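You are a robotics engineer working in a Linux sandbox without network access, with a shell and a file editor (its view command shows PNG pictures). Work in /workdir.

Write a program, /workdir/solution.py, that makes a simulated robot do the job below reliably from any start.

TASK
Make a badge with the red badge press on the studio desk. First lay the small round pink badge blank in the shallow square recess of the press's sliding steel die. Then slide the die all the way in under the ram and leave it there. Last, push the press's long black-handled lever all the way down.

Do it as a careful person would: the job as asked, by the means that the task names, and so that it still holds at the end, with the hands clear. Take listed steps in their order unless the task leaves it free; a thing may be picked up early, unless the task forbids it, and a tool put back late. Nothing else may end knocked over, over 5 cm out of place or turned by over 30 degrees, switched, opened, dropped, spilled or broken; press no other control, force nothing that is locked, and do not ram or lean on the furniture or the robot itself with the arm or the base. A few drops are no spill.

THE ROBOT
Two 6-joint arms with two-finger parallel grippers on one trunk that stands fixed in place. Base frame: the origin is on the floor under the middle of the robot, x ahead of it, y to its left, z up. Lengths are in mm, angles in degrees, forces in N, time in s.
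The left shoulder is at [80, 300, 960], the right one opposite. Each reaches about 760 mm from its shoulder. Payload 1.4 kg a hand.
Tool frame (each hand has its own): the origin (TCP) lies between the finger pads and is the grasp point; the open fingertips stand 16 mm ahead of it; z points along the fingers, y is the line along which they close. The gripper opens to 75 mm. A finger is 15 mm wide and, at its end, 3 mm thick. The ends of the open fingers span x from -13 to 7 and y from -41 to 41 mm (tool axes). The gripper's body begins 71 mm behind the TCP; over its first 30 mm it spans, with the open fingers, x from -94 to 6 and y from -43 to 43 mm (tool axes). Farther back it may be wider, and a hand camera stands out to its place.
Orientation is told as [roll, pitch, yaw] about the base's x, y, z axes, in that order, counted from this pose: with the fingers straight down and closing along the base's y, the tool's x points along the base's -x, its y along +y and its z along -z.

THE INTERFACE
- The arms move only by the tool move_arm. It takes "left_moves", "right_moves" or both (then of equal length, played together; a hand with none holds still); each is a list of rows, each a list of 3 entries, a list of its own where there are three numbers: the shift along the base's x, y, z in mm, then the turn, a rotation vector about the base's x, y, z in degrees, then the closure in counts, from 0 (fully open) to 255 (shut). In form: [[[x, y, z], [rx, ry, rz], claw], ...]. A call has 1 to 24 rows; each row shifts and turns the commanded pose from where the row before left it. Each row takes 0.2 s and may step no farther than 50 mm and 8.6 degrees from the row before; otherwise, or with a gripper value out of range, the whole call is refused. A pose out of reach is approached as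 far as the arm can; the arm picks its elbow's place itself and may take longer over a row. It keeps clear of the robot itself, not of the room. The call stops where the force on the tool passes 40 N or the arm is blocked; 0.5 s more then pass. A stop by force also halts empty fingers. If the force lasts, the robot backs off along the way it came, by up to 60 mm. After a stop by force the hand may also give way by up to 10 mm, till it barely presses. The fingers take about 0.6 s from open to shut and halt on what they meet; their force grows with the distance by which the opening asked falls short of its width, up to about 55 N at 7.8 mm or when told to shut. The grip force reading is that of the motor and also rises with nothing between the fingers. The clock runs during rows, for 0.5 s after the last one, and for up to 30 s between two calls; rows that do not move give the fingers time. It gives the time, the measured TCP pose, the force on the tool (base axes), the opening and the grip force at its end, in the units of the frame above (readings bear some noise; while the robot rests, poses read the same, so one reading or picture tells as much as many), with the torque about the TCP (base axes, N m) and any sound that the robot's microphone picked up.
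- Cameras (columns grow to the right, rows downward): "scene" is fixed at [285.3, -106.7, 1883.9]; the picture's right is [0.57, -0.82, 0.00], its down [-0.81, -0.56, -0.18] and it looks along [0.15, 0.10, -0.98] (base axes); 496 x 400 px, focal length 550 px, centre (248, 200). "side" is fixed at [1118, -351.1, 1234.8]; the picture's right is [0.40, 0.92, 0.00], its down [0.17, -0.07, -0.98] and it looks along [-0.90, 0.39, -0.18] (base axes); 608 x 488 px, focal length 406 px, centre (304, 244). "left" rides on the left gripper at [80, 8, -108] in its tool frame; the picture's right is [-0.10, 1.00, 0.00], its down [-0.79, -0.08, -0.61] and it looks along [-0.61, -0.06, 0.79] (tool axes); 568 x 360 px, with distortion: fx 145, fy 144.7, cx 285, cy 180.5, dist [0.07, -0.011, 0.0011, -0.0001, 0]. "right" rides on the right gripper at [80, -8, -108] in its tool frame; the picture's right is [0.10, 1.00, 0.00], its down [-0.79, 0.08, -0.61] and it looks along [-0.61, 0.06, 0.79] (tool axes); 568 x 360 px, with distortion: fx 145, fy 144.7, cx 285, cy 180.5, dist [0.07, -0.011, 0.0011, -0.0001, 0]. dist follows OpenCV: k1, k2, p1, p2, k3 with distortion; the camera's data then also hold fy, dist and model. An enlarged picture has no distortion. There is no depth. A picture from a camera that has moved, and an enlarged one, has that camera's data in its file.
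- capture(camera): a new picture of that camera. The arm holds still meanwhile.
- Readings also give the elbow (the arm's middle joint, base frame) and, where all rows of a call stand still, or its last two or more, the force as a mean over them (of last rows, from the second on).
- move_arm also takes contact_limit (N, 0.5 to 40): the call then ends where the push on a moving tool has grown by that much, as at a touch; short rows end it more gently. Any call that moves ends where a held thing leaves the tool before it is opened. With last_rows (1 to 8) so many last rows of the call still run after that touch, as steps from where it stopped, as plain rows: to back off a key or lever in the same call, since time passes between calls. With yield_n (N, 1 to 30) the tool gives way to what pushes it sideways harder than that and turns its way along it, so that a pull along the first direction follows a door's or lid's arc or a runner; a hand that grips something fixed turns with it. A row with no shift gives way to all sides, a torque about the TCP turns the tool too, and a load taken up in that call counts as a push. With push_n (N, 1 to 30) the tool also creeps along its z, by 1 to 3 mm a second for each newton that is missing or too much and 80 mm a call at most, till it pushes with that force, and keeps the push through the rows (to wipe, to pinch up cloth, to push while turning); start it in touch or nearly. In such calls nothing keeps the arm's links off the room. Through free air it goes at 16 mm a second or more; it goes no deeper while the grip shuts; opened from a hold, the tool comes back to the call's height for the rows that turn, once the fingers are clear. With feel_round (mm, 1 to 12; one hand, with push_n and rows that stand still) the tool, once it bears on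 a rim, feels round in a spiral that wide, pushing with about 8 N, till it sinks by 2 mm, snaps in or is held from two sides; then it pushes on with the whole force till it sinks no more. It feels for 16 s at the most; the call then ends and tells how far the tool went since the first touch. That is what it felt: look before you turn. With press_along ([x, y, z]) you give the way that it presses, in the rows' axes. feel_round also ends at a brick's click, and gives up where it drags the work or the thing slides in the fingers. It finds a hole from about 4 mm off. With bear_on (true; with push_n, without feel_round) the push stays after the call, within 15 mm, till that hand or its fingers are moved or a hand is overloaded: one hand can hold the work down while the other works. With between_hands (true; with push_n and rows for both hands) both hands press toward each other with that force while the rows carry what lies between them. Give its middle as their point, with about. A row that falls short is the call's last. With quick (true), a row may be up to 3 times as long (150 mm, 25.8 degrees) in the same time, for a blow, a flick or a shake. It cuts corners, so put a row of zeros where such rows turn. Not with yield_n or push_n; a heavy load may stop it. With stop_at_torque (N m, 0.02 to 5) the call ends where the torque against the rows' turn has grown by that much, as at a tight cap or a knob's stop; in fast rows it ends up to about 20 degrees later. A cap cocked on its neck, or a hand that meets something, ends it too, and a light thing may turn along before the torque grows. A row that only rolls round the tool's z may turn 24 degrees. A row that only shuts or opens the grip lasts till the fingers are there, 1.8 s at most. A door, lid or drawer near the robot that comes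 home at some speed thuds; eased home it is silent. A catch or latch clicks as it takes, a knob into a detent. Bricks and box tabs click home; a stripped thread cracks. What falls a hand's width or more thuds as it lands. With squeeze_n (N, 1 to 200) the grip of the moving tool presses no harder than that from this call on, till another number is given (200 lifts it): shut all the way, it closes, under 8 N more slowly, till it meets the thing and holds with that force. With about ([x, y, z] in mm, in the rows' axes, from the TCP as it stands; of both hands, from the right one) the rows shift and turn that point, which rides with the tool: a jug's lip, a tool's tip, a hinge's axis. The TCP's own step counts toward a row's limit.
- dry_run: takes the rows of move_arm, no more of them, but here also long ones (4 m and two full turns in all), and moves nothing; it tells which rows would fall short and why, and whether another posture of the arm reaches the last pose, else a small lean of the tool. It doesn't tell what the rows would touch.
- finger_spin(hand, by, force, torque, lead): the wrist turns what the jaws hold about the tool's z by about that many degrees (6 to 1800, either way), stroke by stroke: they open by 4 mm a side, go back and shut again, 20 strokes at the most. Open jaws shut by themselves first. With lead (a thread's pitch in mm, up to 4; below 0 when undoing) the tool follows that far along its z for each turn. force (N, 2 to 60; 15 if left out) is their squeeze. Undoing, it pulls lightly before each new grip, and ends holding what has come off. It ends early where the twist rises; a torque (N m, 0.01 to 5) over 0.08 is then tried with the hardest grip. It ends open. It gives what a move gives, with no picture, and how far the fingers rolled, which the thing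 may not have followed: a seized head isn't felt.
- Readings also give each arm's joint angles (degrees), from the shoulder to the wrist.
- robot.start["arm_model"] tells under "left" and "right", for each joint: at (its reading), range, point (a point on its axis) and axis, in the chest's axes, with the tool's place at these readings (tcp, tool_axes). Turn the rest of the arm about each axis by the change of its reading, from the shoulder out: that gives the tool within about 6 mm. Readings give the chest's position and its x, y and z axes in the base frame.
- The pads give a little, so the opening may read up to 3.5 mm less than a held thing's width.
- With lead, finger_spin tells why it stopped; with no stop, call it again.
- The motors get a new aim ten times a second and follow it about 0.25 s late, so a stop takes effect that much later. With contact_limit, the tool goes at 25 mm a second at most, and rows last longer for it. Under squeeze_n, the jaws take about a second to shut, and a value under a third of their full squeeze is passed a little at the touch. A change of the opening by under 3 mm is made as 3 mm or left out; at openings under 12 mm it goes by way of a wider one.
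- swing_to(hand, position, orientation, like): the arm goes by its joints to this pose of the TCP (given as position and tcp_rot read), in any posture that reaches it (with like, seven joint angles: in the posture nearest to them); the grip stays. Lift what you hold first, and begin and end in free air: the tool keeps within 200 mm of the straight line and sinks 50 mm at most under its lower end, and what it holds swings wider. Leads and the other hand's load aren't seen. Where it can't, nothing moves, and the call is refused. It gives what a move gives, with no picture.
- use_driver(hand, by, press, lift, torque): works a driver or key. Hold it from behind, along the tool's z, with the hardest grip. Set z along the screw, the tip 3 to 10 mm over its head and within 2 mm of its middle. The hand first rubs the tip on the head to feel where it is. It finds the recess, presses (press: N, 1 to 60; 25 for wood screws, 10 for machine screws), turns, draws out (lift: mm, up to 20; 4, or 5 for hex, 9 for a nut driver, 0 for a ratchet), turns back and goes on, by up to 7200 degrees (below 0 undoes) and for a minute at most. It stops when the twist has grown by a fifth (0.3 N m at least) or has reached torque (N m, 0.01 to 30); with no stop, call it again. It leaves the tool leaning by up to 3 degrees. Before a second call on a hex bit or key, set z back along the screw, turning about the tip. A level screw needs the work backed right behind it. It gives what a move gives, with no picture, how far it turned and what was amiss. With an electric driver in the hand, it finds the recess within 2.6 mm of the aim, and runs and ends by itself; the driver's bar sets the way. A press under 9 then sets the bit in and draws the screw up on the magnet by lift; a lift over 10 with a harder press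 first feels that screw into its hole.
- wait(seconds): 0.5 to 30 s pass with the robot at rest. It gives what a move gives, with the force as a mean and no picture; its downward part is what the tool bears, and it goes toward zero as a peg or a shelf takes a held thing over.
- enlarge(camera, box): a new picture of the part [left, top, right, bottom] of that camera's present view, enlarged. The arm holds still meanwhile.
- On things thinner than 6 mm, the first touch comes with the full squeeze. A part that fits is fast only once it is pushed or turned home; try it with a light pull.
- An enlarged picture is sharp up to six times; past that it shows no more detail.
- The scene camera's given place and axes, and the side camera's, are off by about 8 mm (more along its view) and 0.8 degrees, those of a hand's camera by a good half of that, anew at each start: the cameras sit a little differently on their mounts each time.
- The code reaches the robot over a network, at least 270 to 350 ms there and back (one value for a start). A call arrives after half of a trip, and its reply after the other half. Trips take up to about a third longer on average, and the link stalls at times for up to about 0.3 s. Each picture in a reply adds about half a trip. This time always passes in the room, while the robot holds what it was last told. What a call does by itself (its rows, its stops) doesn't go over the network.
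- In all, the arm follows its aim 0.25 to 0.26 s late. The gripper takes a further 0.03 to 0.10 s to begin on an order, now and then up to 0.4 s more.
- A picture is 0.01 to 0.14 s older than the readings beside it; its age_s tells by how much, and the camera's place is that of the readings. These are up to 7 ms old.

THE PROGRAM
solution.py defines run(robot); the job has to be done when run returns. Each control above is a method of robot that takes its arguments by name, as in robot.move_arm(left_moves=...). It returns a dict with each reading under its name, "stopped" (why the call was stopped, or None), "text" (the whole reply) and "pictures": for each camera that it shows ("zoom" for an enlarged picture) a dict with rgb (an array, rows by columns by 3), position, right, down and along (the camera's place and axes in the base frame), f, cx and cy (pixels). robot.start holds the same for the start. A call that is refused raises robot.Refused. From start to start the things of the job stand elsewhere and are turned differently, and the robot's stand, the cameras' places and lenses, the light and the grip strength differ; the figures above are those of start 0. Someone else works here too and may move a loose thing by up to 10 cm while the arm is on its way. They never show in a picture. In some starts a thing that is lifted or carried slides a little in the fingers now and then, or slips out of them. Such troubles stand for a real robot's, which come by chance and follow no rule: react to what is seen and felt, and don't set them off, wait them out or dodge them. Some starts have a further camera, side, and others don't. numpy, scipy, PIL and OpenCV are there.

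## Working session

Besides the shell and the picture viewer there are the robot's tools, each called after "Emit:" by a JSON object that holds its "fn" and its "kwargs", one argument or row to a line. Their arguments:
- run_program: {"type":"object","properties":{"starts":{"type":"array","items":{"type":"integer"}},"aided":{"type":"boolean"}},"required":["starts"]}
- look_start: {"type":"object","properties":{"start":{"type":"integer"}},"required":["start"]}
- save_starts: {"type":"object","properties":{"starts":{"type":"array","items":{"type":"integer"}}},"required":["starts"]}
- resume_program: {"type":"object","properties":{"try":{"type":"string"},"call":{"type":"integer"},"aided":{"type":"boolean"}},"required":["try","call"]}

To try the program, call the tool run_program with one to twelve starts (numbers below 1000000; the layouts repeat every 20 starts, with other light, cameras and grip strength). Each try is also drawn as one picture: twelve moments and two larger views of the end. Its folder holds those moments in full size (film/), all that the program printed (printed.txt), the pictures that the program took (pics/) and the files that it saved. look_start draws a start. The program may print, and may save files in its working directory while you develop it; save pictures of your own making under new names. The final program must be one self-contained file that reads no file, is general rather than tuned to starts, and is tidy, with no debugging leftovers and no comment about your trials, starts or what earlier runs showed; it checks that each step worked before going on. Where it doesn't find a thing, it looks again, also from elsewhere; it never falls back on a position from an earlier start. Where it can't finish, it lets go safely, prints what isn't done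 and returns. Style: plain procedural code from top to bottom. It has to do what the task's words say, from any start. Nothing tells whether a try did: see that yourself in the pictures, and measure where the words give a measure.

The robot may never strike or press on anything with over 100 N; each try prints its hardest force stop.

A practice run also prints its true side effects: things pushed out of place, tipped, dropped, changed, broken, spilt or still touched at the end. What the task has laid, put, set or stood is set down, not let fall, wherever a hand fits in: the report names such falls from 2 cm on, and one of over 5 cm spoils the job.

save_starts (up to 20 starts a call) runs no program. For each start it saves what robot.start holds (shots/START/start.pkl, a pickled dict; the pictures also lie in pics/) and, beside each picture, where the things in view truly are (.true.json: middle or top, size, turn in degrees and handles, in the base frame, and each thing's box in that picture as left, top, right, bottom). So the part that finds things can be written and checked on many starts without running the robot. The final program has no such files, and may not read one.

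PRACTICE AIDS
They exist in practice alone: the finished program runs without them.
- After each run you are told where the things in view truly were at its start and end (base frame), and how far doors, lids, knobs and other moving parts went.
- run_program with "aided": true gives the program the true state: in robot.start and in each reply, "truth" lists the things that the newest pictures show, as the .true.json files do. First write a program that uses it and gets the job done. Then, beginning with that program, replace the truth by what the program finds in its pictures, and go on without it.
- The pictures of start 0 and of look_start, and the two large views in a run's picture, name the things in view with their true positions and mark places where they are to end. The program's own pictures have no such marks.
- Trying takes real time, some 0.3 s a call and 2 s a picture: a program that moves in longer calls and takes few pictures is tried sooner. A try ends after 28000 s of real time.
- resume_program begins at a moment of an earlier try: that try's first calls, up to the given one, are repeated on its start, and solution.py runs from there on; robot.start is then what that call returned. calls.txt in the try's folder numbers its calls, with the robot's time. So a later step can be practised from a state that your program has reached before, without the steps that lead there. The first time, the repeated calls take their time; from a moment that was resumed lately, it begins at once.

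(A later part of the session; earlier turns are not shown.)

View /workdir/pics/m.png

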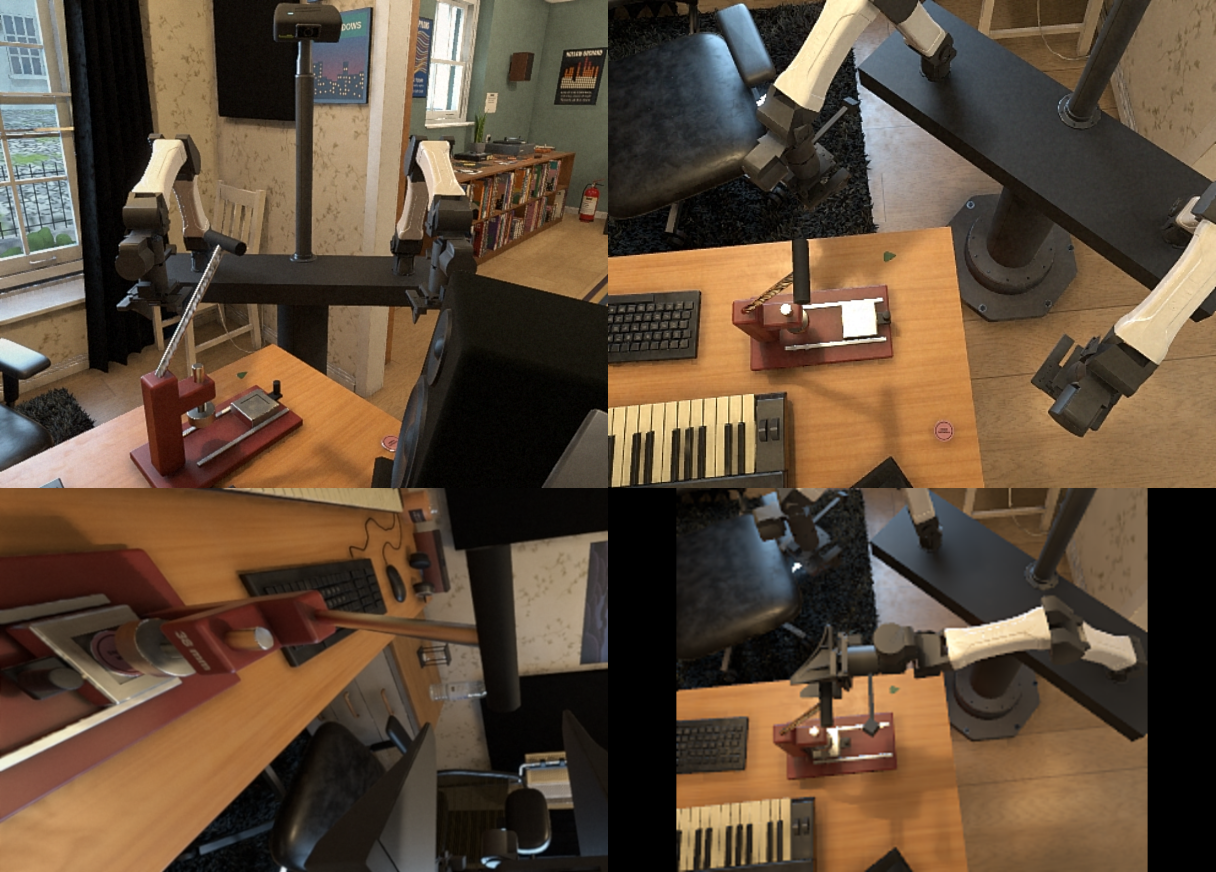

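```bash
cd /workdir && wc -l see.py act.py && cat act.py
```

```text
  481 see.py
  761 act.py
 1242 total


# ---------------------------------------------------------------- the arm

def new_arm(robot, hand):
    """What is known of one arm. Its skew is the rotation from the tool's true orientation to the one that is read."""
    model = robot.start['arm_model'][hand]
    joints = [number for number, axis in enumerate(model['axis']) if any(axis)]
    chest = np.array(robot.start['chest position']), np.array(robot.start['chest axes']).T
    u, _, vt = np.linalg.svd(chest[1] @ np.array(model['tool_axes']).T)
    arm = {'hand': hand, 'side': 1 if hand == 'left' else -1, 'joints': joints,
           'angles': np.array(model['at'])[joints], 'limits': np.array(model['range'])[joints],
           'points': place(chest, np.array(model['point'])[joints]),
           'axes': unit(np.array(model['axis'])[joints] @ chest[1].T), 'home': (place(chest, model['tcp']), u @ vt),
           'claw': 0, 'skew': np.eye(3), 'lens': robot.start['pictures'][hand], 'lens shift': None, 'failed yaws': []}
    take_readings(arm, robot.start)
    arm['aim'] = arm['read']
    eye = eye_of(arm['lens'])
    arm['mount'] = local(arm['read'], eye[0]), arm['read'][1].T @ eye[1]
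    return arm


def take_readings(arm, reply):
    hand = arm['hand']
    rotation = Rotation.from_euler('xyz', reply[hand + '_tcp_rot'], degrees=True).as_matrix() @ DOWNWARD
    arm['read'] = np.array(reply[hand + '_position'], float), rotation
    arm['posture'] = np.array(reply[hand + '_joint angles'], float)[arm['joints']]
    arm['width'] = reply[hand + '_gripper_width']


def tool_of(arm):
    return arm['read'][0], arm['skew'].T @ arm['read'][1]


def chain(arm, angles):
    """The tool's pose and the joints' points and axes at these joint angles."""
    link, points, axes = (np.zeros(3), np.eye(3)), [], []
    spins = Rotation.from_rotvec(arm['axes'] * (angles - arm['angles'])[:, None], degrees=True).as_matrix()
    for point, axis, spin in zip(arm['points'], arm['axes'], spins):
        points.append(place(link, point))
        axes.append(link[1] @ axis)
        link = place(link, point - spin @ point), link[1] @ spin
    return (place(link, arm['home'][0]), link[1] @ arm['home'][1]), np.array(points), np.array(axes)


def arm_hulls(arm):
    """Corners of convex shapes that hold the arm's links, its hand and the hand's camera."""
    ball = 75 * np.vstack([np.eye(3), -np.eye(3)])
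    points = np.vstack([chain(arm, arm['posture'])[1], place(arm['read'], arm['mount'][0])])
    hand = np.vstack([points[-2] + ball, place(arm['read'], np.vstack(hand_hulls(arm['width'])))])
    return [np.vstack([a + ball, b + ball]) for a, b in zip(points, points[1:])] + [hand]


def bearing_to(arm, point):
    return heading(point - arm['points'][0])


def joint_angles(arm, pose, margin):
    """The joint angles for a pose, this far within their limits; None where it is out of reach."""
    angles = arm['angles'].copy()
    angles[0] += arm['axes'][0][2] * (bearing_to(arm, pose[0]) - bearing_to(arm, arm['home'][0]))
    low, high = arm['limits'][:, 0] + margin, arm['limits'][:, 1] - margin
    low[2] = STRETCHED + 4 * margin
    for _ in range(30):
        tool, points, axes = chain(arm, angles)
        error = np.r_[pose[0] - tool[0], 200 * np.radians(twist(arm['skew'] @ pose[1] @ tool[1].T))]
        if length(error) < .2:
            return angles
        jacobian = np.c_[np.cross(axes, tool[0] - points), 200 * axes].T
        step = np.degrees(np.linalg.solve(jacobian.T @ jacobian + 25 * np.eye(6), jacobian.T @ error))
        angles = np.clip(angles + step * min(1, 25 / np.abs(step).max()), low, high)
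    return None


def leaning(yaw, pitch, roll=0.):
    """The tool's orientation with the fingers leaning from straight down by pitch, toward the heading yaw."""
    return turn([0, 0, yaw]) @ turn([0, -pitch, 0]) @ DOWNWARD @ turn([0, 0, roll])


def with_tip_at(point, rotation):
    return point - rotation @ TIP, rotation


def shifted(pose, shift):
    return pose[0] + shift, pose[1]


def least_pitch(arm, pose_at, lowest, highest=90.):
    """The smallest pitch at which pose_at(pitch) is in easy reach, or failing that, in reach; else None."""
    for margin in (8., 6., 4.):
        for pitch in np.arange(lowest, highest + .1, 2.):
            if joint_angles(arm, pose_at(pitch), margin) is not None:
                return pitch
    return None


def within_reach(arm, aim):
    """The command, drawn toward the shoulder where it would stretch the arm."""
    inward = unit((arm['points'][0] - aim[0]) * [1, 1, 0])
    for pull in np.arange(0., 40., 2.):
        if joint_angles(arm, (aim[0] + pull * inward, arm['skew'].T @ aim[1]), 3.) is not None:
            return shifted(aim, pull * inward)
    return aim


def command(robot, arm, aims, width=None, stride=40., **options):
    """Takes the commanded pose through these poses, as they are read. Returns whether the arm went on to the end."""
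    if width is not None:
        arm['claw'] = int(np.clip(round((75 - width) * 3.4), 0, 255))
    rows = []
    for aim in aims:
        aim = within_reach(arm, aim)
        shift, spin = aim[0] - arm['aim'][0], twist(aim[1] @ arm['aim'][1].T)
        count = int(max(length(shift) / stride, length(spin) / 7)) + 1
        rows += [[(shift / count).tolist(), (spin / count).tolist(), arm['claw']]] * count
        arm['aim'] = aim
    for first in range(0, len(rows), 24):
        reply = robot.move_arm(**{arm['hand'] + '_moves': rows[first:first + 24]}, **options)
        take_readings(arm, reply)
        if reply['stopped']:
            arm['aim'] = arm['read']
            return False
    return True


def aim_for(arm, pose):
    """The command for a true pose, allowing for how the tool trails its command now."""
    return arm['aim'][0] + pose[0] - arm['read'][0], pose[1] @ tool_of(arm)[1].T @ arm['aim'][1]


def nudged(arm, shift, slope=0.):
    """The command changed by the least turn of the joints that shifts the fingertips and slopes the line between them."""
    tool, points, axes = chain(arm, arm['posture'])
    jacobian = np.c_[np.radians(np.cross(axes, place(tool, TIP) - points)), np.cross(axes, tool[1][:, 1]) @ UP].T
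    after = chain(arm, arm['posture'] + np.linalg.pinv(jacobian) @ np.r_[shift, slope])[0]
    return arm['aim'][0] + after[0] - tool[0], after[1] @ tool[1].T @ arm['aim'][1]


def move(robot, arm, poses, width=None, stride=40., within=None):
    """Goes through true poses; with within, it corrects the last one until it is that near."""
    went = command(robot, arm, [aim_for(arm, pose) for pose in poses], width, stride)
    for _ in range(3):
        if went and within and length(arm['read'][0] - poses[-1][0]) > within:
            went = command(robot, arm, [aim_for(arm, poses[-1])], stride=stride)
    return went


def set_fingers(robot, arm, width, **options):
    return command(robot, arm, [arm['aim']], width, **options)


def land(robot, arm, aim):
    """Comes down on a commanded pose from the same side in every joint, so that their friction acts alike each time."""
    here, off = chain(arm, arm['posture'])[0], chain(arm, arm['posture'] + DETOUR)[0]
    shift, spin = off[0] - here[0], twist(off[1] @ here[1].T)
    way = [(aim[0] + share * shift, turn(share * spin) @ aim[1]) for share in (1, 1, 1, .8, .6, .4, .2, 0, 0, 0)]
    return command(robot, arm, [shifted(arm['aim'], 14 * UP)] + way)


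def travel(robot, arm, press, pose, width):
    """Goes to a pose in free air, above the die and its knob and round the front of the press's head."""
    frame, rotation = press['frame'], tool_of(arm)[1]
    here, there = local(frame, tool_of(arm)[0]), local(frame, pose[0])
    start, end = np.maximum(here, [-np.inf, -np.inf, 95]), np.maximum(there, [-np.inf, -np.inf, 95])
    way = [(start, rotation), (end, pose[1])]
    if any(u > -90 and abs(v) < 110 for u, v, _ in np.linspace(start, end, 20)):
        front = [-100, np.inf, np.inf]
        way[1:1] = [(np.minimum(start, front), rotation), (np.minimum(end, front), pose[1])]
    went = move(robot, arm, [(place(frame, spot), turned) for spot, turned in way], width, within=8.)
    if went and there[2] < 95:
        went = move(robot, arm, [pose], stride=20., within=10.)
    note('travel', there, 'miss', tool_of(arm)[0] - pose[0], 'elbow', arm['posture'][2])
    return went


def pressing_aim(arm, angles, point, force):
    """The command under which the soft joints keep these angles while the hand puts that force on a point."""
    _, points, axes = chain(arm, angles)
    give = np.degrees(np.cross(axes, point - points) @ force / STIFFNESS)
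    return chain(arm, angles + give * MOST_GIVE / max(np.abs(give).max(), MOST_GIVE))[0]


def push_home(robot, arm, stations, slack, most):
    """Pushes a handle through stations (tool pose, point of contact, direction) until it stands at its stop.

    The force grows, up to most, where the hand falls behind. Returns whether the hand came to a stand within slack
    of the last station and stayed there under a harder push."""
    arm['aim'], force, stalls = arm['read'], 2., 0
    for pose, point, way in stations:
        angles = joint_angles(arm, pose, 0.)
        went = command(robot, arm, [pressing_aim(arm, angles, point, force * way)], stride=20.)
        behind = (pose[0] - arm['read'][0]) @ way
        note('station', 'force', force, 'behind', behind, 'off', arm['read'][0] - pose[0])
        if not went or behind < -1.5 * slack:
            return False
        force = np.clip(force + np.clip(.12 * behind, -2, 3), 0, most - 6)
    while (stalls < 3 or force < most / 2) and force < most and behind > -slack:
        force, before = force + 2, behind
        angles = joint_angles(arm, shifted(pose, max(4 - behind, 0) * way), 0.)
        if angles is None or not command(robot, arm, [pressing_aim(arm, angles, point, force * way)] * 3, stride=10.):
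            return stalls > 0
        behind = (pose[0] - arm['read'][0]) @ way
        stalls = stalls + 1 if before - behind < slack / 12 and behind < slack else 0
        note('stop', 'force', force, 'behind', behind, 'off', arm['read'][0] - pose[0])
    return stalls >= 3


# ---------------------------------------------------------------- looking

def enlarged(robot, camera, lens, eye, point, radius):
    """An enlarged picture of what lies within radius of a point."""
    size = np.array(lens['rgb'].shape[1::-1])
    centre = pixels(lens, eye, point)
    extent = length(pixels(lens, eye, point + radius * eye[1].T[:2]) - centre).max()
    half = size * np.clip(extent / size[1], 1 / 12, 1 / 2)
    centre = np.clip(centre, half, size - half)
    box = [int(round(edge)) for edge in np.r_[centre - half, centre + half]]
    return dict(robot.enlarge(camera=camera, box=box)['pictures']['zoom'])


def hand_eye(arm):
    """The true pose of the hand's camera."""
    tool = tool_of(arm)
    shift = 0 if arm['lens shift'] is None else arm['lens shift']
    return place(tool, arm['mount'][0] + shift), tool[1] @ arm['mount'][1]


def hand_picture(robot, arm, point, radius):
    """An enlarged picture from the hand's camera, with the fingers marked as hidden, and the camera's pose."""
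    picture = enlarged(robot, arm['hand'], arm['lens'], hand_eye(arm), point, radius)
    position, axes = eye_of(picture)
    rotation = axes @ arm['mount'][1].T
    arm['read'] = position - rotation @ arm['mount'][0], rotation
    margin = int((5 if arm['lens shift'] is None else 1) * picture['f'] / 145)
    cover(picture, hand_eye(arm), [place(tool_of(arm), hull) for hull in hand_hulls(arm['width'])], margin)
    return picture, hand_eye(arm)


def straighten(arm, rotation, point):
    """Books a rotation that the hand's camera wrongly sees as the arm's skew, and corrects a point seen with it."""
    arm['skew'] = turn(twist(arm['skew'] @ rotation))
    return arm['read'][0] + rotation.T @ (point - arm['read'][0])


def find_press(robot, arms):
    """Finds the press and what stands round it with the fixed cameras, drawing the hands back if they are in the way."""
    for attempt, palest in enumerate((.14, .24, .09)):
        pictures = [dict(robot.capture(camera=camera)['pictures'][camera])
                    for camera in ('scene', 'side')[:attempt + 1] if camera in robot.start['pictures']]
        for picture in pictures:
            frame, slide, share = press_from_afar(picture, palest)
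            note('afar', frame[0], share)
            if share > .7 - .08 * attempt:
                frame = frame[0], turn([0, 0, heading(frame[1][:, 0])])
                clutter = clutter_in(pictures[0], frame, [hull for arm in arms for hull in arm_hulls(arm)])
                return {'frame': frame, 'frame from afar': frame, 'slide': slide, 'clutter': clutter, 'surveyed': False}
        for arm in arms:
            move(robot, arm, [shifted(tool_of(arm), [-50, 50 * arm['side'], 20])])
    raise RuntimeError('the press was not found')


def look_at_press(robot, arm, press, rough=False, blank=None):
    """Measures the press, and with it the arm's skew, with the hand's camera. Returns whether the model fitted."""
    frame = press['frame']
    target = place(frame, [(-70 if rough else -95) + press['slide'] * .4, 0, 30])
    picture, eye = hand_picture(robot, arm, target, 125 if rough else 82)
    if blank is not None:
        cover(picture, eye, [circle(blank, UP, 23., np.arange(12) * np.pi / 6)], 6)
    for span in (0, 10 if rough else 6) if press['surveyed'] else (10,):
        seen, slide, share = fit_press(picture, eye, frame, press['slide'], (24, 16, 12, 8, 5, 5, 3, 2), span)
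        note('press', 'span', span, 'share', share, 'slide', slide, 'shift', local(frame, place(seen, [-80, 0, 40])) - [-80, 0, 40], 'turn', twist(seen[1] @ frame[1].T))
        if share > (.62 if span else .7) and length(twist(seen[1] @ frame[1].T)) < 14:
            press['frame'] = straighten(arm, seen[1] @ frame[1].T, seen[0]), frame[1]
            press['slide'], press['surveyed'] = slide, True
            return True
    return False


def survey(robot, arm, press):
    """Looks at the press from above its front end, and from elsewhere if need be. Returns whether it was measured."""
    for spot in ([-115, 10, 115], [-150, 40, 130], [-130, -20, 150]):
        point, yaw = place(press['frame'], np.multiply(spot, [1, arm['side'], 1])), die_yaw(arm, press)
        pitch = least_pitch(arm, lambda pitch: with_tip_at(point, leaning(yaw, pitch)), 34.)
        if pitch is not None:
            travel(robot, arm, press, with_tip_at(point, leaning(yaw, pitch)), 70)
            if look_at_press(robot, arm, press, rough=True):
                return True
    return False


def measure_lens_shift(robot, arm):
    """How far the hand's camera sits off its given place, from the fingertips at two openings; None if unclear."""
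    shots = []
    for width in (24, 70):
        command(robot, arm, [arm['aim']] * 2, width)
        picture, eye = hand_picture(robot, arm, place(tool_of(arm), APEX), 42)
< truncated lines 301-482 >
... = tool_of(arm)
    seen = ring_in(picture, eye, place(tool, grip[0]), tool[1] @ grip[1], 16.)
    if seen is None or length(local(tool, seen[0]) - TIP) > 15:
        return None
    note('held', local(tool, seen[0]) - TIP, np.degrees(seen[1][:2]), arm['width'])
    return local(tool, seen[0]), tool[1].T @ seen[1]


def straddle(robot, arm, press, centre, normal):
    """Brings the open fingertips down on both sides of the blank, level with its underside.

    Returns where the blank then is in tool axes; None if it has gone or the hand does not get there."""
    askew = length(normal[:2]) > .12
    upright = normal if askew else UP
    yaw, pitch = grasp_turn(arm, press, centre, upright) or grasp_turn(arm, press, centre)
    axes, rotation = tilt_to(upright) @ turn([0, 0, yaw]), tilt_to(upright) @ leaning(yaw, pitch)
    reach = axes @ [2.5 / np.tan(np.radians(2 * pitch)), 0, BLANK_HEIGHT]
    move(robot, arm, [with_tip_at(centre - reach + 24 * upright, rotation)], OPENING, 15., within=8.)
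    aim = aim_for(arm, with_tip_at(centre - reach + 7 * upright, rotation))
    for attempt in range(9):
        if not land(robot, arm, aim):
            break
        seen = look_at_blank(robot, arm, centre, normal)
        if seen is None or length(seen[0] - centre) > 20:
            return None
        centre, normal = seen
        if attempt == 0:
            trail = arm['aim'][0] - arm['read'][0]
            if not askew and not on_die(press, centre) and length(normal[:2]) < .06:
                centre, normal = straighten(arm, tilt_to(normal), centre), UP
        error = (place(tool_of(arm), TIP) - (centre - reach)) @ axes
        slope = np.degrees(tool_of(arm)[1][:, 1] @ upright)
        note('grasp error', error, 'slope', slope, 'trail', arm['aim'][0] - arm['read'][0] - trail, 'elbow', arm['posture'][2])
        if max(abs(error[0]) / 1.6, abs(error[1]) / 3.5, error[2] / .95, abs(slope) / 1.3) < 1 + attempt / 7:
            return local(tool_of(arm), centre), tool_of(arm)[1].T @ upright
        if attempt > 2 and error[2] > 7:
            break
        goal = centre - reach + 6 * (abs(error[1]) > 7 and attempt < 3) * upright
        strain = arm['aim'][0] - arm['read'][0] - trail
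        shift = goal - place(tool_of(arm), TIP) + np.clip(strain, -4, 4) - strain
        aim = nudged(arm, shift, -slope) if attempt else aim_for(arm, with_tip_at(goal, rotation))
    arm['failed yaws'].append(yaw)
    return None


def hemmed_in(press, centre):
    """Whether the blank lies so close to a side of the base or of the die that a finger has no room."""
    u, v, _ = local(press['frame'], centre)
    return abs(u) < 155 and 44 < abs(v) < 110


def work_clear(robot, arm, press, centre, normal):
    """Works the blank toward the open desk with the fingertips, which press lightly down. Returns where it goes.

    A blank that lies flat is raked by its far rim; one that leans on the press is pushed off by its raised edge."""
    spot = local(press['frame'], centre)
    side = np.sign(spot[1])
    if length(normal[:2]) < .12:
        way = np.array([-60, side * np.clip(135 - abs(spot[1]), 0, 40), 0])
        start, end, gap = spot + [26, 2 * side, 0], spot + way + [20, 0, -BLANK_HEIGHT], 20
    else:
        across = min(abs(spot[1]) - 42, 23)
        way = np.array([np.sqrt(24 ** 2 - across ** 2), side * across, 0])
        start, end, gap = spot - way + 3 * UP, spot + 1.2 * way, 0
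    points, yaw = place(press['frame'], np.linspace(start, end, 8)), die_yaw(arm, press) + 18 * arm['side']
    farthest = max(points, key=lambda point: length(point - arm['points'][0]))
    pitch = least_pitch(arm, lambda pitch: with_tip_at(farthest, leaning(yaw, pitch)), 28., 66.)
    if pitch is None:
        raise RuntimeError('the blank lies out of reach')
    poses = [with_tip_at(point, leaning(yaw, pitch)) for point in points]
    move(robot, arm, [shifted(poses[0], 35 * UP), shifted(poses[0], 12 * UP)], gap, 15., within=2.)
    note('draw from', local(press['frame'], place(tool_of(arm), TIP)), 'for', start, 'blank', spot)
    arm['aim'] = arm['read']
    aims = [pressing_aim(arm, joint_angles(arm, pose, 0.), pose[0], -4 * UP) for pose in poses]
    command(robot, arm, aims[:1], stride=8.)
    note('draw down', local(press['frame'], place(tool_of(arm), TIP)))
    command(robot, arm, aims[1:], stride=8.)
    note('draw to', local(press['frame'], place(tool_of(arm), TIP)))
    command(robot, arm, [shifted(arm['aim'], 60 * UP)], stride=15.)
    return spot + .8 * way


def pick_up(robot, arm, press, centre, normal):
    """Takes the blank by its rim and lifts it a little. Returns where it is in tool axes, or None."""
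    grip = straddle(robot, arm, press, centre, normal)
    if grip is None:
        return None
    set_fingers(robot, arm, 0, squeeze_n=15)
    note('closed', arm['width'])
    if arm['width'] > 30:
        move(robot, arm, [shifted(tool_of(arm), 16 * UP)], stride=8., within=7.)
    return held_blank(robot, arm, press, (grip[0] * [1, 0, 1], grip[1]))


def let_go(robot, arm, press):
    """Lowers whatever the fingers hold onto what lies below, opens them and lifts the hand."""
    if arm['claw'] == 255 and arm['width'] > 30:
        tip = local(press['frame'], place(tool_of(arm), TIP))
        above = tip + circle(50 * UP, UP, np.array([0., 22.]), np.arange(8) * np.pi / 4).reshape(-1, 3)
        drop = min(first_hit(press_parts(press['slide']), spot, -UP[None])[0][0] for spot in above) - 50
        move(robot, arm, [shifted(tool_of(arm), -max(drop - 1, 0) * UP)], stride=8., within=3.)
    set_fingers(robot, arm, OPENING, squeeze_n=200)
    move(robot, arm, [shifted(tool_of(arm), 35 * UP)], stride=15.)


def carry_to_die(robot, arm, press):
    """Carries the blank low over the desk and in from the side of the press. Returns whether nothing stopped it."""
    frame, tool = press['frame'], tool_of(arm)
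    u, v, _ = local(frame, place(tool, TIP))
    side = 1 if v > 0 else -1
    if abs(u) < 150 and abs(v) < 85:
        way = [[u, v, 56]]
    else:
        way = [[-115, 140 * side, 26], [-100, 128 * side, 50]]
        if u < 0 and abs(v) < 110:
            way.insert(0, [min(u, -190), 120 * side, 24])
    rotation = leaning(die_yaw(arm, press), np.degrees(np.arccos(-tool[1][2, 2])))
    over_die = [[-92, 60 * side, 57]] * (len(way) > 1) + [[DIE_U + press['slide'] - 5, 0, 57]]
    return (move(robot, arm, [with_tip_at(place(frame, spot), tool[1]) for spot in way], stride=20., within=6.)
            and move(robot, arm, [with_tip_at(place(frame, spot), rotation) for spot in over_die], stride=20.))


def set_in_recess(robot, arm, press, grip):
    """Lands the blank until it hangs just over the recess, and lets go. Returns whether it got that far."""
    going, unclear = carry_to_die(robot, arm, press), 0
    for attempt in range(24):
        if not going or arm['width'] < 30 or unclear > 2:
            break
        held = held_blank(robot, arm, press, grip)
        if held is None or not look_at_press(robot, arm, press, blank=place(tool_of(arm), held[0])):
            going, unclear = move(robot, arm, [shifted(tool_of(arm), 10 * UP)], stride=10.), unclear + 1
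            continue
        tool, grip = tool_of(arm), held
        error = off_recess(press, place(tool, grip[0]))[:2]
        gap = local(press['frame'], place(tool, TIP))[2] - DIE_TOP
        note('place error', error, 'gap', gap, 'slope', np.degrees(tool[1][2, 1]), 'elbow', arm['posture'][2])
        if np.abs(error).max() < .55 + .02 * attempt and gap < 4.2:
            set_fingers(robot, arm, OPENING)
            return True
        shift = press['frame'][1] @ np.r_[-error, (2.6 if attempt else 4.) - gap]
        gain = 1. if attempt < 2 or length(shift) > 4 else .55
        going = land(robot, arm, nudged(arm, gain * shift, -np.degrees(tool[1][2, 1]) * (attempt < 2)))
    return False


def lay_blank(robot, arm, press):
    """Finds the blank and lays it in the recess, again and again until it is seen to lie there."""
    seen = find_blank(robot, arm, press)
    for _ in range(12):
        if seated(press, *seen):
            return
        if hemmed_in(press, seen[0]) or grasp_turn(arm, press, seen[0]) is None:
            spot = work_clear(robot, arm, press, *seen)
            seen = look_from_above(robot, arm, press, spot) or find_blank(robot, arm, press)
            continue
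        grip, seen = pick_up(robot, arm, press, *seen), None
        laid = grip is not None and set_in_recess(robot, arm, press, grip)
        let_go(robot, arm, press)
        if laid and look_at_press(robot, arm, press):
            seen = look_at_blank(robot, arm, place(press['frame'], [RECESS_U + press['slide'], 0, DIE_TOP + 1]))
        seen = seen or find_blank(robot, arm, press)
    if not seated(press, *seen):
        raise RuntimeError('the blank does not come to lie in the recess')


# ---------------------------------------------------------------- the die and the lever

def knob_pose(arm, press, slide):
    """The tool's pose on the die's knob; a flat hand pushes best and stays clear of the press's head."""
    point = place(press['frame'], [KNOB_U + slide + 3, 0, KNOB_TOP - 14])

    def pose_at(pitch):
        return with_tip_at(point, leaning(heading(press['frame'][1][:, 0]), pitch))

    far = length((point - arm['points'][0])[:2])
    pitch = least_pitch(arm, pose_at, max(30 + .14 * slide, min(far / 9, 54)), 64.)
    if pitch is None:
        raise RuntimeError('the knob is out of reach')
    return pose_at(pitch)


def slide_die(robot, arm, press):
    """Takes the die by its knob, pushes it against its stop and looks whether it stands there."""
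    along = press['frame'][1][:, 0]
    for attempt in range(4):
        poses = [knob_pose(arm, press, slide) for slide in np.linspace(press['slide'], DIE_TRAVEL + 4, 7)]
        travel(robot, arm, press, shifted(poses[0], 32 * UP), 50)
        move(robot, arm, poses[:1], stride=10., within=3.)
        set_fingers(robot, arm, 0, squeeze_n=45)
        note('knob', arm['width'], local(press['frame'], place(tool_of(arm), TIP)))
        home = False
        if 9 < arm['width'] < 22:
            start = place(tool_of(arm), TIP)
            home = push_home(robot, arm, [(pose, pose[0], along) for pose in poses[1:]], 14., 16.)
            note('home', home)
            press['slide'] = min(press['slide'] + (place(tool_of(arm), TIP) - start) @ along, DIE_TRAVEL)
            command(robot, arm, [pressing_aim(arm, arm['posture'], arm['read'][0], 2 * along)], stride=10.)
        set_fingers(robot, arm, 50, squeeze_n=200)
        move(robot, arm, [shifted(tool_of(arm), 40 * UP - 40 * along)], stride=15.)
        if not survey(robot, arm, press):
            raise RuntimeError('the die cannot be seen')
        seen_home, felt_home = press['slide'] > DIE_TRAVEL - .6, home and press['slide'] > DIE_TRAVEL - 8
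        if (seen_home and felt_home) or (attempt > 0 and (seen_home or felt_home)):
            return
    raise RuntimeError('the die does not go all the way in')


def lever_station(arm, press, rise):
    """The tool's pose with the lever's handle between the fingers, the handle's place and its way down."""
    frame = press['frame']
    cosine, sine = np.cos(np.radians(rise)), np.sin(np.radians(rise))
    handle = place(frame, [PIVOT_U - LEVER_LENGTH * cosine, -28 * arm['side'], PIVOT_Z + LEVER_LENGTH * sine])

    def pose_at(pitch):
        rotation = leaning(heading(frame[1][:, 0]), pitch, 90 * arm['side'])
        return handle + (FORK_DEPTH - .35 * (rise - LEVER_DOWN)) * rotation[:, 2], rotation

    pitch = least_pitch(arm, pose_at, 16 + .55 * rise, 100.)
    if pitch is None:
        raise RuntimeError('the lever is out of reach')
    return pose_at(pitch), handle, frame[1] @ [-sine, 0, -cosine]


def before_lever(arm, press):
    """The tool's pose with the open fingers a little short of the lever's handle."""
    fork = lever_station(arm, press, LEVER_UP)[0]
    return shifted(fork, -100 * fork[1][:, 2])


def push_lever(robot, arm, press):
    """Forks the lever's handle, pushes it down to its stop, eases it up again and draws the hand out."""
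    axes = press['frame'][1]
    below = shifted(before_lever(arm, press), axes @ [-70, 0, -70])
    move(robot, arm, [shifted(tool_of(arm), axes @ [-40, 0, 80]), below], 72)
    for _ in range(3):
        move(robot, arm, [before_lever(arm, press)], within=5.)
        note('handle was', lever_station(arm, press, LEVER_UP)[1])
        look_at_press(robot, arm, press, rough=True)
        note('handle now', lever_station(arm, press, LEVER_UP)[1])
        stations = [lever_station(arm, press, rise) for rise in np.linspace(LEVER_UP, LEVER_DOWN, 10)[1:]]
        fork, before = lever_station(arm, press, LEVER_UP)[0], before_lever(arm, press)
        move(robot, arm, [before, fork], stride=15., within=6.)
        set_fingers(robot, arm, 0, squeeze_n=6)
        note('fork', local(press['frame'], arm['read'][0]), arm['width'], 'pitch', np.degrees(np.arccos(-fork[1][2, 2])), 'elbow', arm['posture'][2])
        down, back = False, [fork]
        if 10 < arm['width'] < 36:
            set_fingers(robot, arm, 30, squeeze_n=200)
            down = push_home(robot, arm, stations, 25., 34.)
            note('down', down)
            back = [pose for pose, *_ in stations[::-1] if pose[0][2] > arm['read'][0][2]] + back
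        command(robot, arm, [(pose[0], arm['skew'] @ pose[1]) for pose in back], 72, 12., squeeze_n=200)
        note('back', arm['read'][0] - fork[0])
        move(robot, arm, [before, below], stride=20.)
        if down:
            return
    raise RuntimeError('the lever does not go all the way down')


# ---------------------------------------------------------------- the job

def choose_arm(robot, arms, press):
    """Takes the arm that faces the press squarely, and draws the other one back if it is in the way."""
    middle, along = press['frame'][0], press['frame'][1][:, 0]
    arm, other = sorted(arms, key=lambda arm: -unit((middle - arm['points'][0]) * [1, 1, 0]) @ along)
    if length(other['read'][0] - middle) < 480:
        move(robot, other, [shifted(tool_of(other), [-110, 170 * other['side'], 25])])
    return arm


def run(robot):
    steps = [(lay_blank, 'laying the blank in the recess'), (slide_die, 'sliding the die in'),
             (push_lever, 'pushing the lever down')]
    arms, arm = [new_arm(robot, hand) for hand in ('left', 'right')], None
    try:
        press = find_press(robot, arms)
        arm = choose_arm(robot, arms, press)
        while steps:
            steps[0][0](robot, arm, press)
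            del steps[0]
        print('Done: the blank lies in the recess, the die is in and the lever has been all the way down.')
    except (RuntimeError, robot.Refused) as trouble:
        print('Not done: ' + ', '.join(name for _, name in steps) + f' ({trouble}).')
        if arm is not None:
            let_go(robot, arm, press)
```

```bash
cd /workdir && cat mk_hard.py build.sh devwrap.py t40.py lg.sh brief.py 2>/dev/null
```

```text
import pickle,sys,numpy as np
from scipy.spatial.transform import Rotation as R
run,call,mode=sys.argv[1],int(sys.argv[2]),sys.argv[3]
L=pickle.load(open(f'runs/{run}/log.pkl','rb'))
def meas(r): return np.array(r['left_position'],float),R.from_euler('xyz',r['left_tcp_rot'],degrees=True)
p,q=meas(L[0][2]); C={}; anchor=[i for i,(n,k,r) in enumerate(L) if n=='enlarge'][-1]-1
for i,(n,k,r) in enumerate(L):
    if n=='move_arm' and 'left_moves' in k:
        path=[]
        for d,w,c in k['left_moves']:
            p,q=p+d,R.from_rotvec(w,degrees=True)*q; path.append(np.round(np.r_[p,q.as_rotvec(),c],4).tolist())
        C[i]=path
        if r['stopped'] or i==anchor: p,q=meas(r)
last=max(C)
e=[i for i,(n,k,r) in enumerate(L) if n=='enlarge'][-2]
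back=[x for i in range(last-2,last+1) for x in C[i]]
z=L[last-3][2]['left_position'][2]
v=meas(L[e-1][2]); back=[x for x in back if x[2]>z+10][::2]+[np.r_[v[0]+[0,0,8],v[1].as_rotvec(),15].tolist()]
open('solution.py','w').write(f'''import numpy as np, cv2
from scipy.spatial.transform import Rotation as R
BACK={back}
START={C[call][-1]}
C={ {i:C[i][-1] for i in C if i>anchor} }
def run(robot):
    S = dict(p=np.array(START[:3]), q=R.from_rotvec(START[3:6]), claw=int(START[6]))
    def show(r):
        t = {{t['name']: t for t in r['truth']}}
        print(r['clock'], t.get('badge press lever', {{}}).get('now'), t.get('badge blank', {{}}).get('centre'), r['left_position'], r['left_contact_force'], [l for l in r['text'].split('\\n') if not l.startswith(('left', 'right', 'chest', 'clock'))])
        return r
    def sync(r): S.update(p=np.array(r['left_position']), q=R.from_euler('xyz', r['left_tcp_rot'], degrees=True))
    def mv(d, n=1, w=(0, 0, 0), **k):
        r = show(robot.move_arm(left_moves=[[list(d), list(w), S['claw']]] * n, **k))
        S['p'] = S['p'] + n * np.array(d); S['q'] = R.from_rotvec(n * np.array(w), degrees=True) * S['q']
        if r['stopped'] or 'push_n' in k: sync(r)
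        return r
    def goto(i, n, extra=0, **k):
        x = C[i]
        return mv(((np.array(x[:3]) - [0, 0, extra] - S['p']) / n).tolist(), n, ((R.from_rotvec(x[3:6]) * S['q'].inv()).as_rotvec(degrees=True) / n).tolist(), **k)
    {mode}
    rows = []
    for x in BACK:
        d, w = np.array(x[:3]) - S['p'], (R.from_rotvec(x[3:6]) * S['q'].inv()).as_rotvec(degrees=True)
        n = int(max(np.linalg.norm(d) / 25, np.linalg.norm(w) / 7)) + 1
        rows += [[(d / n).tolist(), (w / n).tolist(), int(x[6])]] * n
        S.update(p=np.array(x[:3]), q=R.from_rotvec(x[3:6]))
    for i in range(0, len(rows), 24): r = robot.move_arm(left_moves=rows[i:i + 24])
    cv2.imwrite('a.png', robot.enlarge(camera='left', box={L[e][1]['box']})['pictures']['zoom']['rgb'][..., ::-1])
    show(robot.wait(seconds=1))
''')
#!/bin/sh
# dev: build.sh [extra.py]   final: build.sh final
cd /workdir
if [ "$1" = final ]; then cat see.py act.py | grep -v '^ *note(' > solution.py; else cat see.py act.py $1 devwrap.py > solution.py; fi
python3 -m py_compile solution.py


# ---- development wrapper (not part of the final program)
import pickle, traceback
_LOG, _OUT = [], []
def _fmt(x):
    if isinstance(x, np.ndarray): return '[' + ' '.join('%.2f' % v for v in x.ravel()) + ']'
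    if isinstance(x, (float, np.floating)): return '%.2f' % x
    return str(x)
def note(*a):
    if not _OUT: _OUT.append(open('out.txt', 'w'))
    print('#%d' % (len(_LOG) - 1), *map(_fmt, a), file=_OUT[0], flush=True)
class _Spy:
    def __init__(s, robot): s._r = robot; s.start = robot.start; s.Refused = robot.Refused; _LOG.append(('start', {}, robot.start)); s.last = None
    def __getattr__(s, name):
        def call(**k):
            r = getattr(s._r, name)(**k); _LOG.append((name, k, r))
            extra = [x[:140] for x in r['text'].split('\n') if x.startswith(('stopped', 'heard')) or 'out of reach' in x]
            if extra: note('  !!', extra)
            t = {t['name']: t for t in r.get('truth') or []}
            if name == 'move_arm' and 'badge blank' in t:
                b = t['badge blank']; now = (b['centre'], b.get('tilt'), t.get('badge press die', {}).get('now'), t.get('badge press lever', {}).get('now'), t.get('badge press', {}).get('centre'))
                if now != s.last: note('  truth', r['clock'], *now)
                s.last = now
            return r
        return call
_run = run
def run(robot):
    try: _run(_Spy(robot))
    except Exception: note(traceback.format_exc()); print(traceback.format_exc()[-300:])
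    finally: pickle.dump(_LOG, open('log.pkl', 'wb'))
import pickle,glob,sys,numpy as np
for d in sorted(sum([glob.glob(f'runs/{a}*') for a in sys.argv[1:]],[])):
    try: L=pickle.load(open(d+'/log.pkl','rb'))
    except Exception: continue
    rows=[]
    for n,k,r in L:
        t={t['name']:t for t in r.get('truth') or []}
        if 'clock' in r and 'badge press lever' in t and 'badge press ram' in t:
            rows.append((r['clock'],t['badge press lever']['now'],t['badge press ram']['now'],t['badge press die']['now'],t['badge blank']['centre'],r['left_contact_force'],t['badge blank']['yaw'], t['badge press ram']['centre']))
    low=[x for x in rows if x[1]>50]
    if not low: continue
    back=[x for x in rows if x[0]>low[-1][0] and x[1]<1]
    print(d[5:],'lever',max(x[1] for x in low),'ram',max(x[2] for x in low),'die',set(x[3] for x in low),'z',set(x[4][2] for x in low),'t %.0f'%(low[-1][0]-low[0][0]),'Fz',low[-1][5][2],'after %.0f'%(rows[-1][0]-back[0][0] if back else -1),'SWAP' if rows[-1][4][2]<0 else '')
#!/bin/sh
# compact log view: lg.sh run [from] [to]   (T=1 keeps the truth lines, S=1 the stations)
pat=" ring \| held \| P0 "; [ -z "$T" ] && pat="$pat\| truth "; [ -z "$S" ] && pat="$pat\| station "; [ -n "$A" ] && pat="NOTHING"
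sed 's/\[[4-6][0-9][0-9].0, -*[0-9]*.0, 840.0\]//; s/left hand out of reach, approached as far as the arm can/OOR/; s/; the commanded pose is now the measured one//; s/\.0,/,/g; s/ press span / P/; s/ share//; s/\(\.[0-9]\)[0-9]\([] ]\)/\1\2/g' runs/$1/out.txt | grep -v "$pat" | awk -v a=${2:-0} -v b=${3:-9999} '{n=substr($1,2)+0; if(n>=a && n<=b) print}' | cut -c1-130
import sys,re,glob
for run in sys.argv[1:]:
  for d in sorted(glob.glob(f'runs/{run}*'),key=lambda d:(d.split('_')[0],int(d.split('start')[1]))):
    T=open(d+'/out.txt').read().split('\n');n=lambda k:sum(k in l for l in T)
    sh=[float(m[1]) for l in T for m in [re.search(r'press span \d+ share (\S+)',l)] if m]
    seats=[re.sub(r'.*seat ','',l) for l in T if ' seat ' in l]
    stops=[l for l in T if ' stop force' in l]
    print(d[5:],'tips',n(' tips '),'find',len(seats)-1,'grasp',n('grasp error'),'picks',n(' closed '),'place',n('place error'),'knob',n(' knob '),'fork',n(' fork '),'minshare',min(sh or [0]),'seat',seats[-1:] ,'F',stops[-1].split()[3:6:2] if stops else '', *[l[:110] for l in T if '!!' in l or 'Error' in l][:4],sep=' ')
```

```bash
cd /workdir && sed -n 296,486p act.py
```

```text
        picture, eye = hand_picture(robot, arm, place(tool_of(arm), APEX), 42)
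        shots.append((picture, eye, tool_of(arm), arm['width']))
    found = [find_tips(shot[0], other[0], *shot[1:]) for shot, other in zip(shots, shots[::-1])]
    note('tips', found[0] is not None, found[1] is not None)
    if any(tips is None for tips in found):
        return None

    def misses(x):
        return np.ravel([pixels(picture, (eye[0] + tool[1] @ x[:3], eye[1] @ turn([0, 0, x[3]])),
                                place(tool, fingertips(width))) - tips
                         for (picture, eye, tool, width), tips in zip(shots, found)])

    fit = least_squares(misses, np.zeros(4))
    note('lens', fit.x, 'res', fit.fun)
    return fit.x[:3] if np.abs(fit.fun).max() < 2.5 and length(fit.x[:3]) < 25 else None


def calibrate_lens(robot, arm, press, blank):
    """Holds the fingertips over bare desk beside the press, one place after another, until they can be measured."""
    spots = np.array([[u, v * arm['side'], 28] for u in (-240, -205, -170, -135, -100) for v in (125, 160)]
                     + [[-170, -110 * arm['side'], 28]])
    points = place(press['frame'], spots)
    ranks = np.abs(length(points - arm['points'][0]) - 480)
    if blank is not None:
        backdrops = points + 40 * unit(points - arm['points'][0])
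        ranks += 1000 * (length(backdrops - place(press['frame'], blank)) < 70)
    for point in points[np.argsort(ranks)]:
        yaw = bearing_to(arm, point)
        pitch = least_pitch(arm, lambda pitch: with_tip_at(point, leaning(yaw, pitch)), 20., FLATTEST)
        if pitch is not None and travel(robot, arm, press, with_tip_at(point, leaning(yaw, pitch)), 70):
            arm['lens shift'] = measure_lens_shift(robot, arm)
            if arm['lens shift'] is not None:
                press['frame'] = shifted(press['frame'], leaning(die_yaw(arm, press), 34.) @ arm['lens shift'])
                return
    raise RuntimeError('the fingertips cannot be made out')


def ring_in(picture, eye, centre, normal, slant):
    """The middle of the blank's top and its normal, if the picture shows it near this place."""
    fit = fit_ring(picture, eye, centre, normal)
    if fit[2] < .9:
        fit = max(fit, fit_ring(picture, eye, *match_ring(picture, eye, centre, normal, slant)), key=lambda fit: fit[2])
    note('ring', fit[0], np.degrees(fit[1][:2]), 'share', fit[2])
    return fit[:2] if fit[2] > .6 else None


def look_at_blank(robot, arm, centre, normal=UP, slack=12., slant=8.):
    return ring_in(*hand_picture(robot, arm, centre, BLANK_RADIUS + slack), centre, normal, slant)


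def at_press(spot):
    """Whether a place in the press's frame is on the base or close to it."""
    return abs(spot[0]) < 175 and abs(spot[1]) < 110


def blank_from_afar(robot, arm, press):
    """Roughly where the blank lies in the press's frame; None if no camera sees it."""
    best, spot = .6, None
    for camera in (arm['hand'], 'scene', 'side') if press['surveyed'] else ('scene', 'side'):
        if camera not in robot.start['pictures']:
            continue
        whole = robot.capture(camera=camera)['pictures'][camera]
        frame = press['frame' if camera == arm['hand'] else 'frame from afar']
        eye = hand_eye(arm) if camera == arm['hand'] else eye_of(whole)
        for guess in blank_guesses(whole, eye, frame[0][2] + BLANK_HEIGHT):
            picture = enlarged(robot, camera, whole, eye, guess, 45)
            slant = 36. if at_press(local(frame, guess)) else 8.
            centre, _, share = fit_ring(picture, eye, *match_ring(picture, eye, guess, UP, slant), firm=.2)
            note('blank afar', camera, centre, share)
            if share > best:
                origin, ray = local(frame, eye[0]) - BLANK_HEIGHT * UP, unit(centre - eye[0]) @ frame[1]
                far = first_hit(press_parts(press['slide']), origin, ray[None])[0][0]
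                best, spot = share, origin + far * ray + BLANK_HEIGHT * UP
            if best > .8:
                return spot
    return spot


# ---------------------------------------------------------------- the blank

def die_yaw(arm, press):
    """The hand's heading at the die, from which its camera looks past the knob."""
    return heading(press['frame'][1][:, 0]) - 21 * arm['side']


def die_pitch(arm, press):
    """The least lean of the fingers with which they reach the die; the blank has to be taken with as much."""
    spot = place(press['frame'], [DIE_U + press['slide'], 0, DIE_TOP])
    pitch = least_pitch(arm, lambda pitch: with_tip_at(spot, leaning(die_yaw(arm, press), pitch)), 28., FLATTEST - 4)
    return FLATTEST - 2 if pitch is None else pitch


def off_recess(press, centre):
    """How far the middle of the blank's top is from where it belongs, in the press's axes."""
    return local(press['frame'], centre) - [RECESS_U + press['slide'], 0, DIE_TOP - RECESS_DEPTH + BLANK_HEIGHT]


def on_die(press, centre):
    return np.abs(off_recess(press, centre)[:2]).max() < 30


def seated(press, centre, normal):
    """Whether the blank lies flat in the recess; one that hangs on the rim leans by over four degrees."""
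    offset, tilt = off_recess(press, centre), np.degrees(length(normal[:2]))
    note('seat', offset, 'tilt', tilt)
    return np.abs(offset[:2]).max() < RECESS_PLAY + 2 and offset[2] < 3 and tilt < 2.2


def room_at_press(press, tool):
    """How far the open fingers and the hand's camera stay from the press."""
    boxes, posts = press_parts(press['slide'])
    spans = [box[:2] for box in boxes] + [((u - r, -r, low), (u + r, r, high)) for u, r, low, high, _ in posts]
    fingers = [[x, side * (OPENING / 2 + y), z] for side in (-1, 1)
               for x, y, z in ((7, 4, 8), (-8, 4, 16), (7, 7, -5), (-25, 7, -5), (7, 15, -40), (7, 25, -75), (-94, 25, -75))]
    spots = local(press['frame'], place(tool, fingers + [[100, y, z] for y in (-25, 25) for z in (-90, -125)]))
    return min(np.maximum(low - spots, spots - high).max(1).min() for low, high in spans)


def room_at_clutter(press, tool):
    """How far the hand, seen from above, stays from the things round the press."""
    hand = local(press['frame'], place(tool, np.vstack(hand_hulls(OPENING) + [[100, 0, -110]])))[:, :2]
    hull = cv2.convexHull(np.float32(hand))
    near = press['clutter'][length(press['clutter'] - hand.mean(0)) < 160]
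    return min((-cv2.pointPolygonTest(hull, tuple(point), True) for point in near), default=100.)


def grasp_turn(arm, press, centre, normal=UP):
    """Heading and pitch at which the arm reaches the blank with ease, clear of what stands near; None if none does."""
    lowest, straight = die_pitch(arm, press), bearing_to(arm, centre)
    choices = []
    for yaw in [die_yaw(arm, press)] if on_die(press, centre) else straight + np.arange(-50, 51, 10):
        for pitch in np.arange(lowest, FLATTEST + .1, 2.):
            tool = with_tip_at(centre - BLANK_HEIGHT * normal, tilt_to(normal) @ leaning(yaw, pitch))
            merit = (3 * min(room_at_press(press, tool), 4) + min(room_at_clutter(press, tool), 20)
                     - abs(yaw - straight) / 10 - pitch / 4 - 2 * max(pitch + 4 - FLATTEST, 0)
                     - 12 * sum(abs(yaw - failed) < 15 for failed in arm['failed yaws']))
            choices += [(merit + 2 * margin, yaw, pitch, margin, tool) for margin in (8., 6., 4.)]
    for _, yaw, pitch, margin, tool in sorted(choices, key=lambda choice: -choice[0]):
        if joint_angles(arm, tool, margin) is not None:
            note('turn', yaw - straight, 'pitch', pitch, 'margin', margin, 'room', room_at_press(press, tool), room_at_clutter(press, tool))
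            return yaw, pitch
    return None


def look_from_above(robot, arm, press, spot):
    """Takes the hand over a place in the press's frame and looks for the blank there."""
    near, centre = at_press(spot), place(press['frame'], spot)
    if near:
        yaw, pitch = die_yaw(arm, press), die_pitch(arm, press)
    else:
        yaw, pitch = grasp_turn(arm, press, centre) or (bearing_to(arm, centre), 60.)
    point = place(press['frame'], [spot[0], spot[1], 82 if near else 45]) - 15 * turn([0, 0, yaw])[:, 0]
    travel(robot, arm, press, with_tip_at(point, leaning(yaw, pitch)), OPENING)
    if near:
        look_at_press(robot, arm, press, rough=True)
    return look_at_blank(robot, arm, place(press['frame'], spot), slack=35., slant=36. if near else 8.)


def find_blank(robot, arm, press):
    """The blank's middle and normal as seen from close by; the arm steps aside if it hides the blank."""
    for aside in (None, None, (270, 340), None, (300, 150), (270, 340)):
        if aside is not None:
            point = np.array([aside[0], aside[1] * arm['side'], press['frame'][0][2] + 155])
            travel(robot, arm, press, (point, leaning(bearing_to(arm, point), 20.)), 70)
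            press.update(find_press(robot, [arm]))
        spot = blank_from_afar(robot, arm, press)
        if press['surveyed'] or survey(robot, arm, press):
            if arm['lens shift'] is None:
                calibrate_lens(robot, arm, press, spot)
            seen = None if spot is None else look_from_above(robot, arm, press, spot)
            if seen is not None:
                return seen
    raise RuntimeError('the blank was not found')


def held_blank(robot, arm, press, grip):
    """The blank's middle and normal in tool axes, if it is still between the fingers."""
    if arm['width'] < 30:
        return None
    picture, eye = hand_picture(robot, arm, place(tool_of(arm), grip[0]), BLANK_RADIUS + 8)
    knob = [circle([KNOB_U + press['slide'], 0, z], UP, 10.5, np.arange(12) * np.pi / 6) for z in (DIE_TOP, KNOB_TOP + 1)]
    cover(picture, eye, [place(press['frame'], np.vstack(knob))], 1)
    tool = tool_of(arm)
    seen = ring_in(picture, eye, place(tool, grip[0]), tool[1] @ grip[1], 16.)
    if seen is None or length(local(tool, seen[0]) - TIP) > 15:
        return None
    note('held', local(tool, seen[0]) - TIP, np.degrees(seen[1][:2]), arm['width'])
    return local(tool, seen[0]), tool[1].T @ seen[1]


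def straddle(robot, arm, press, centre, normal):
```

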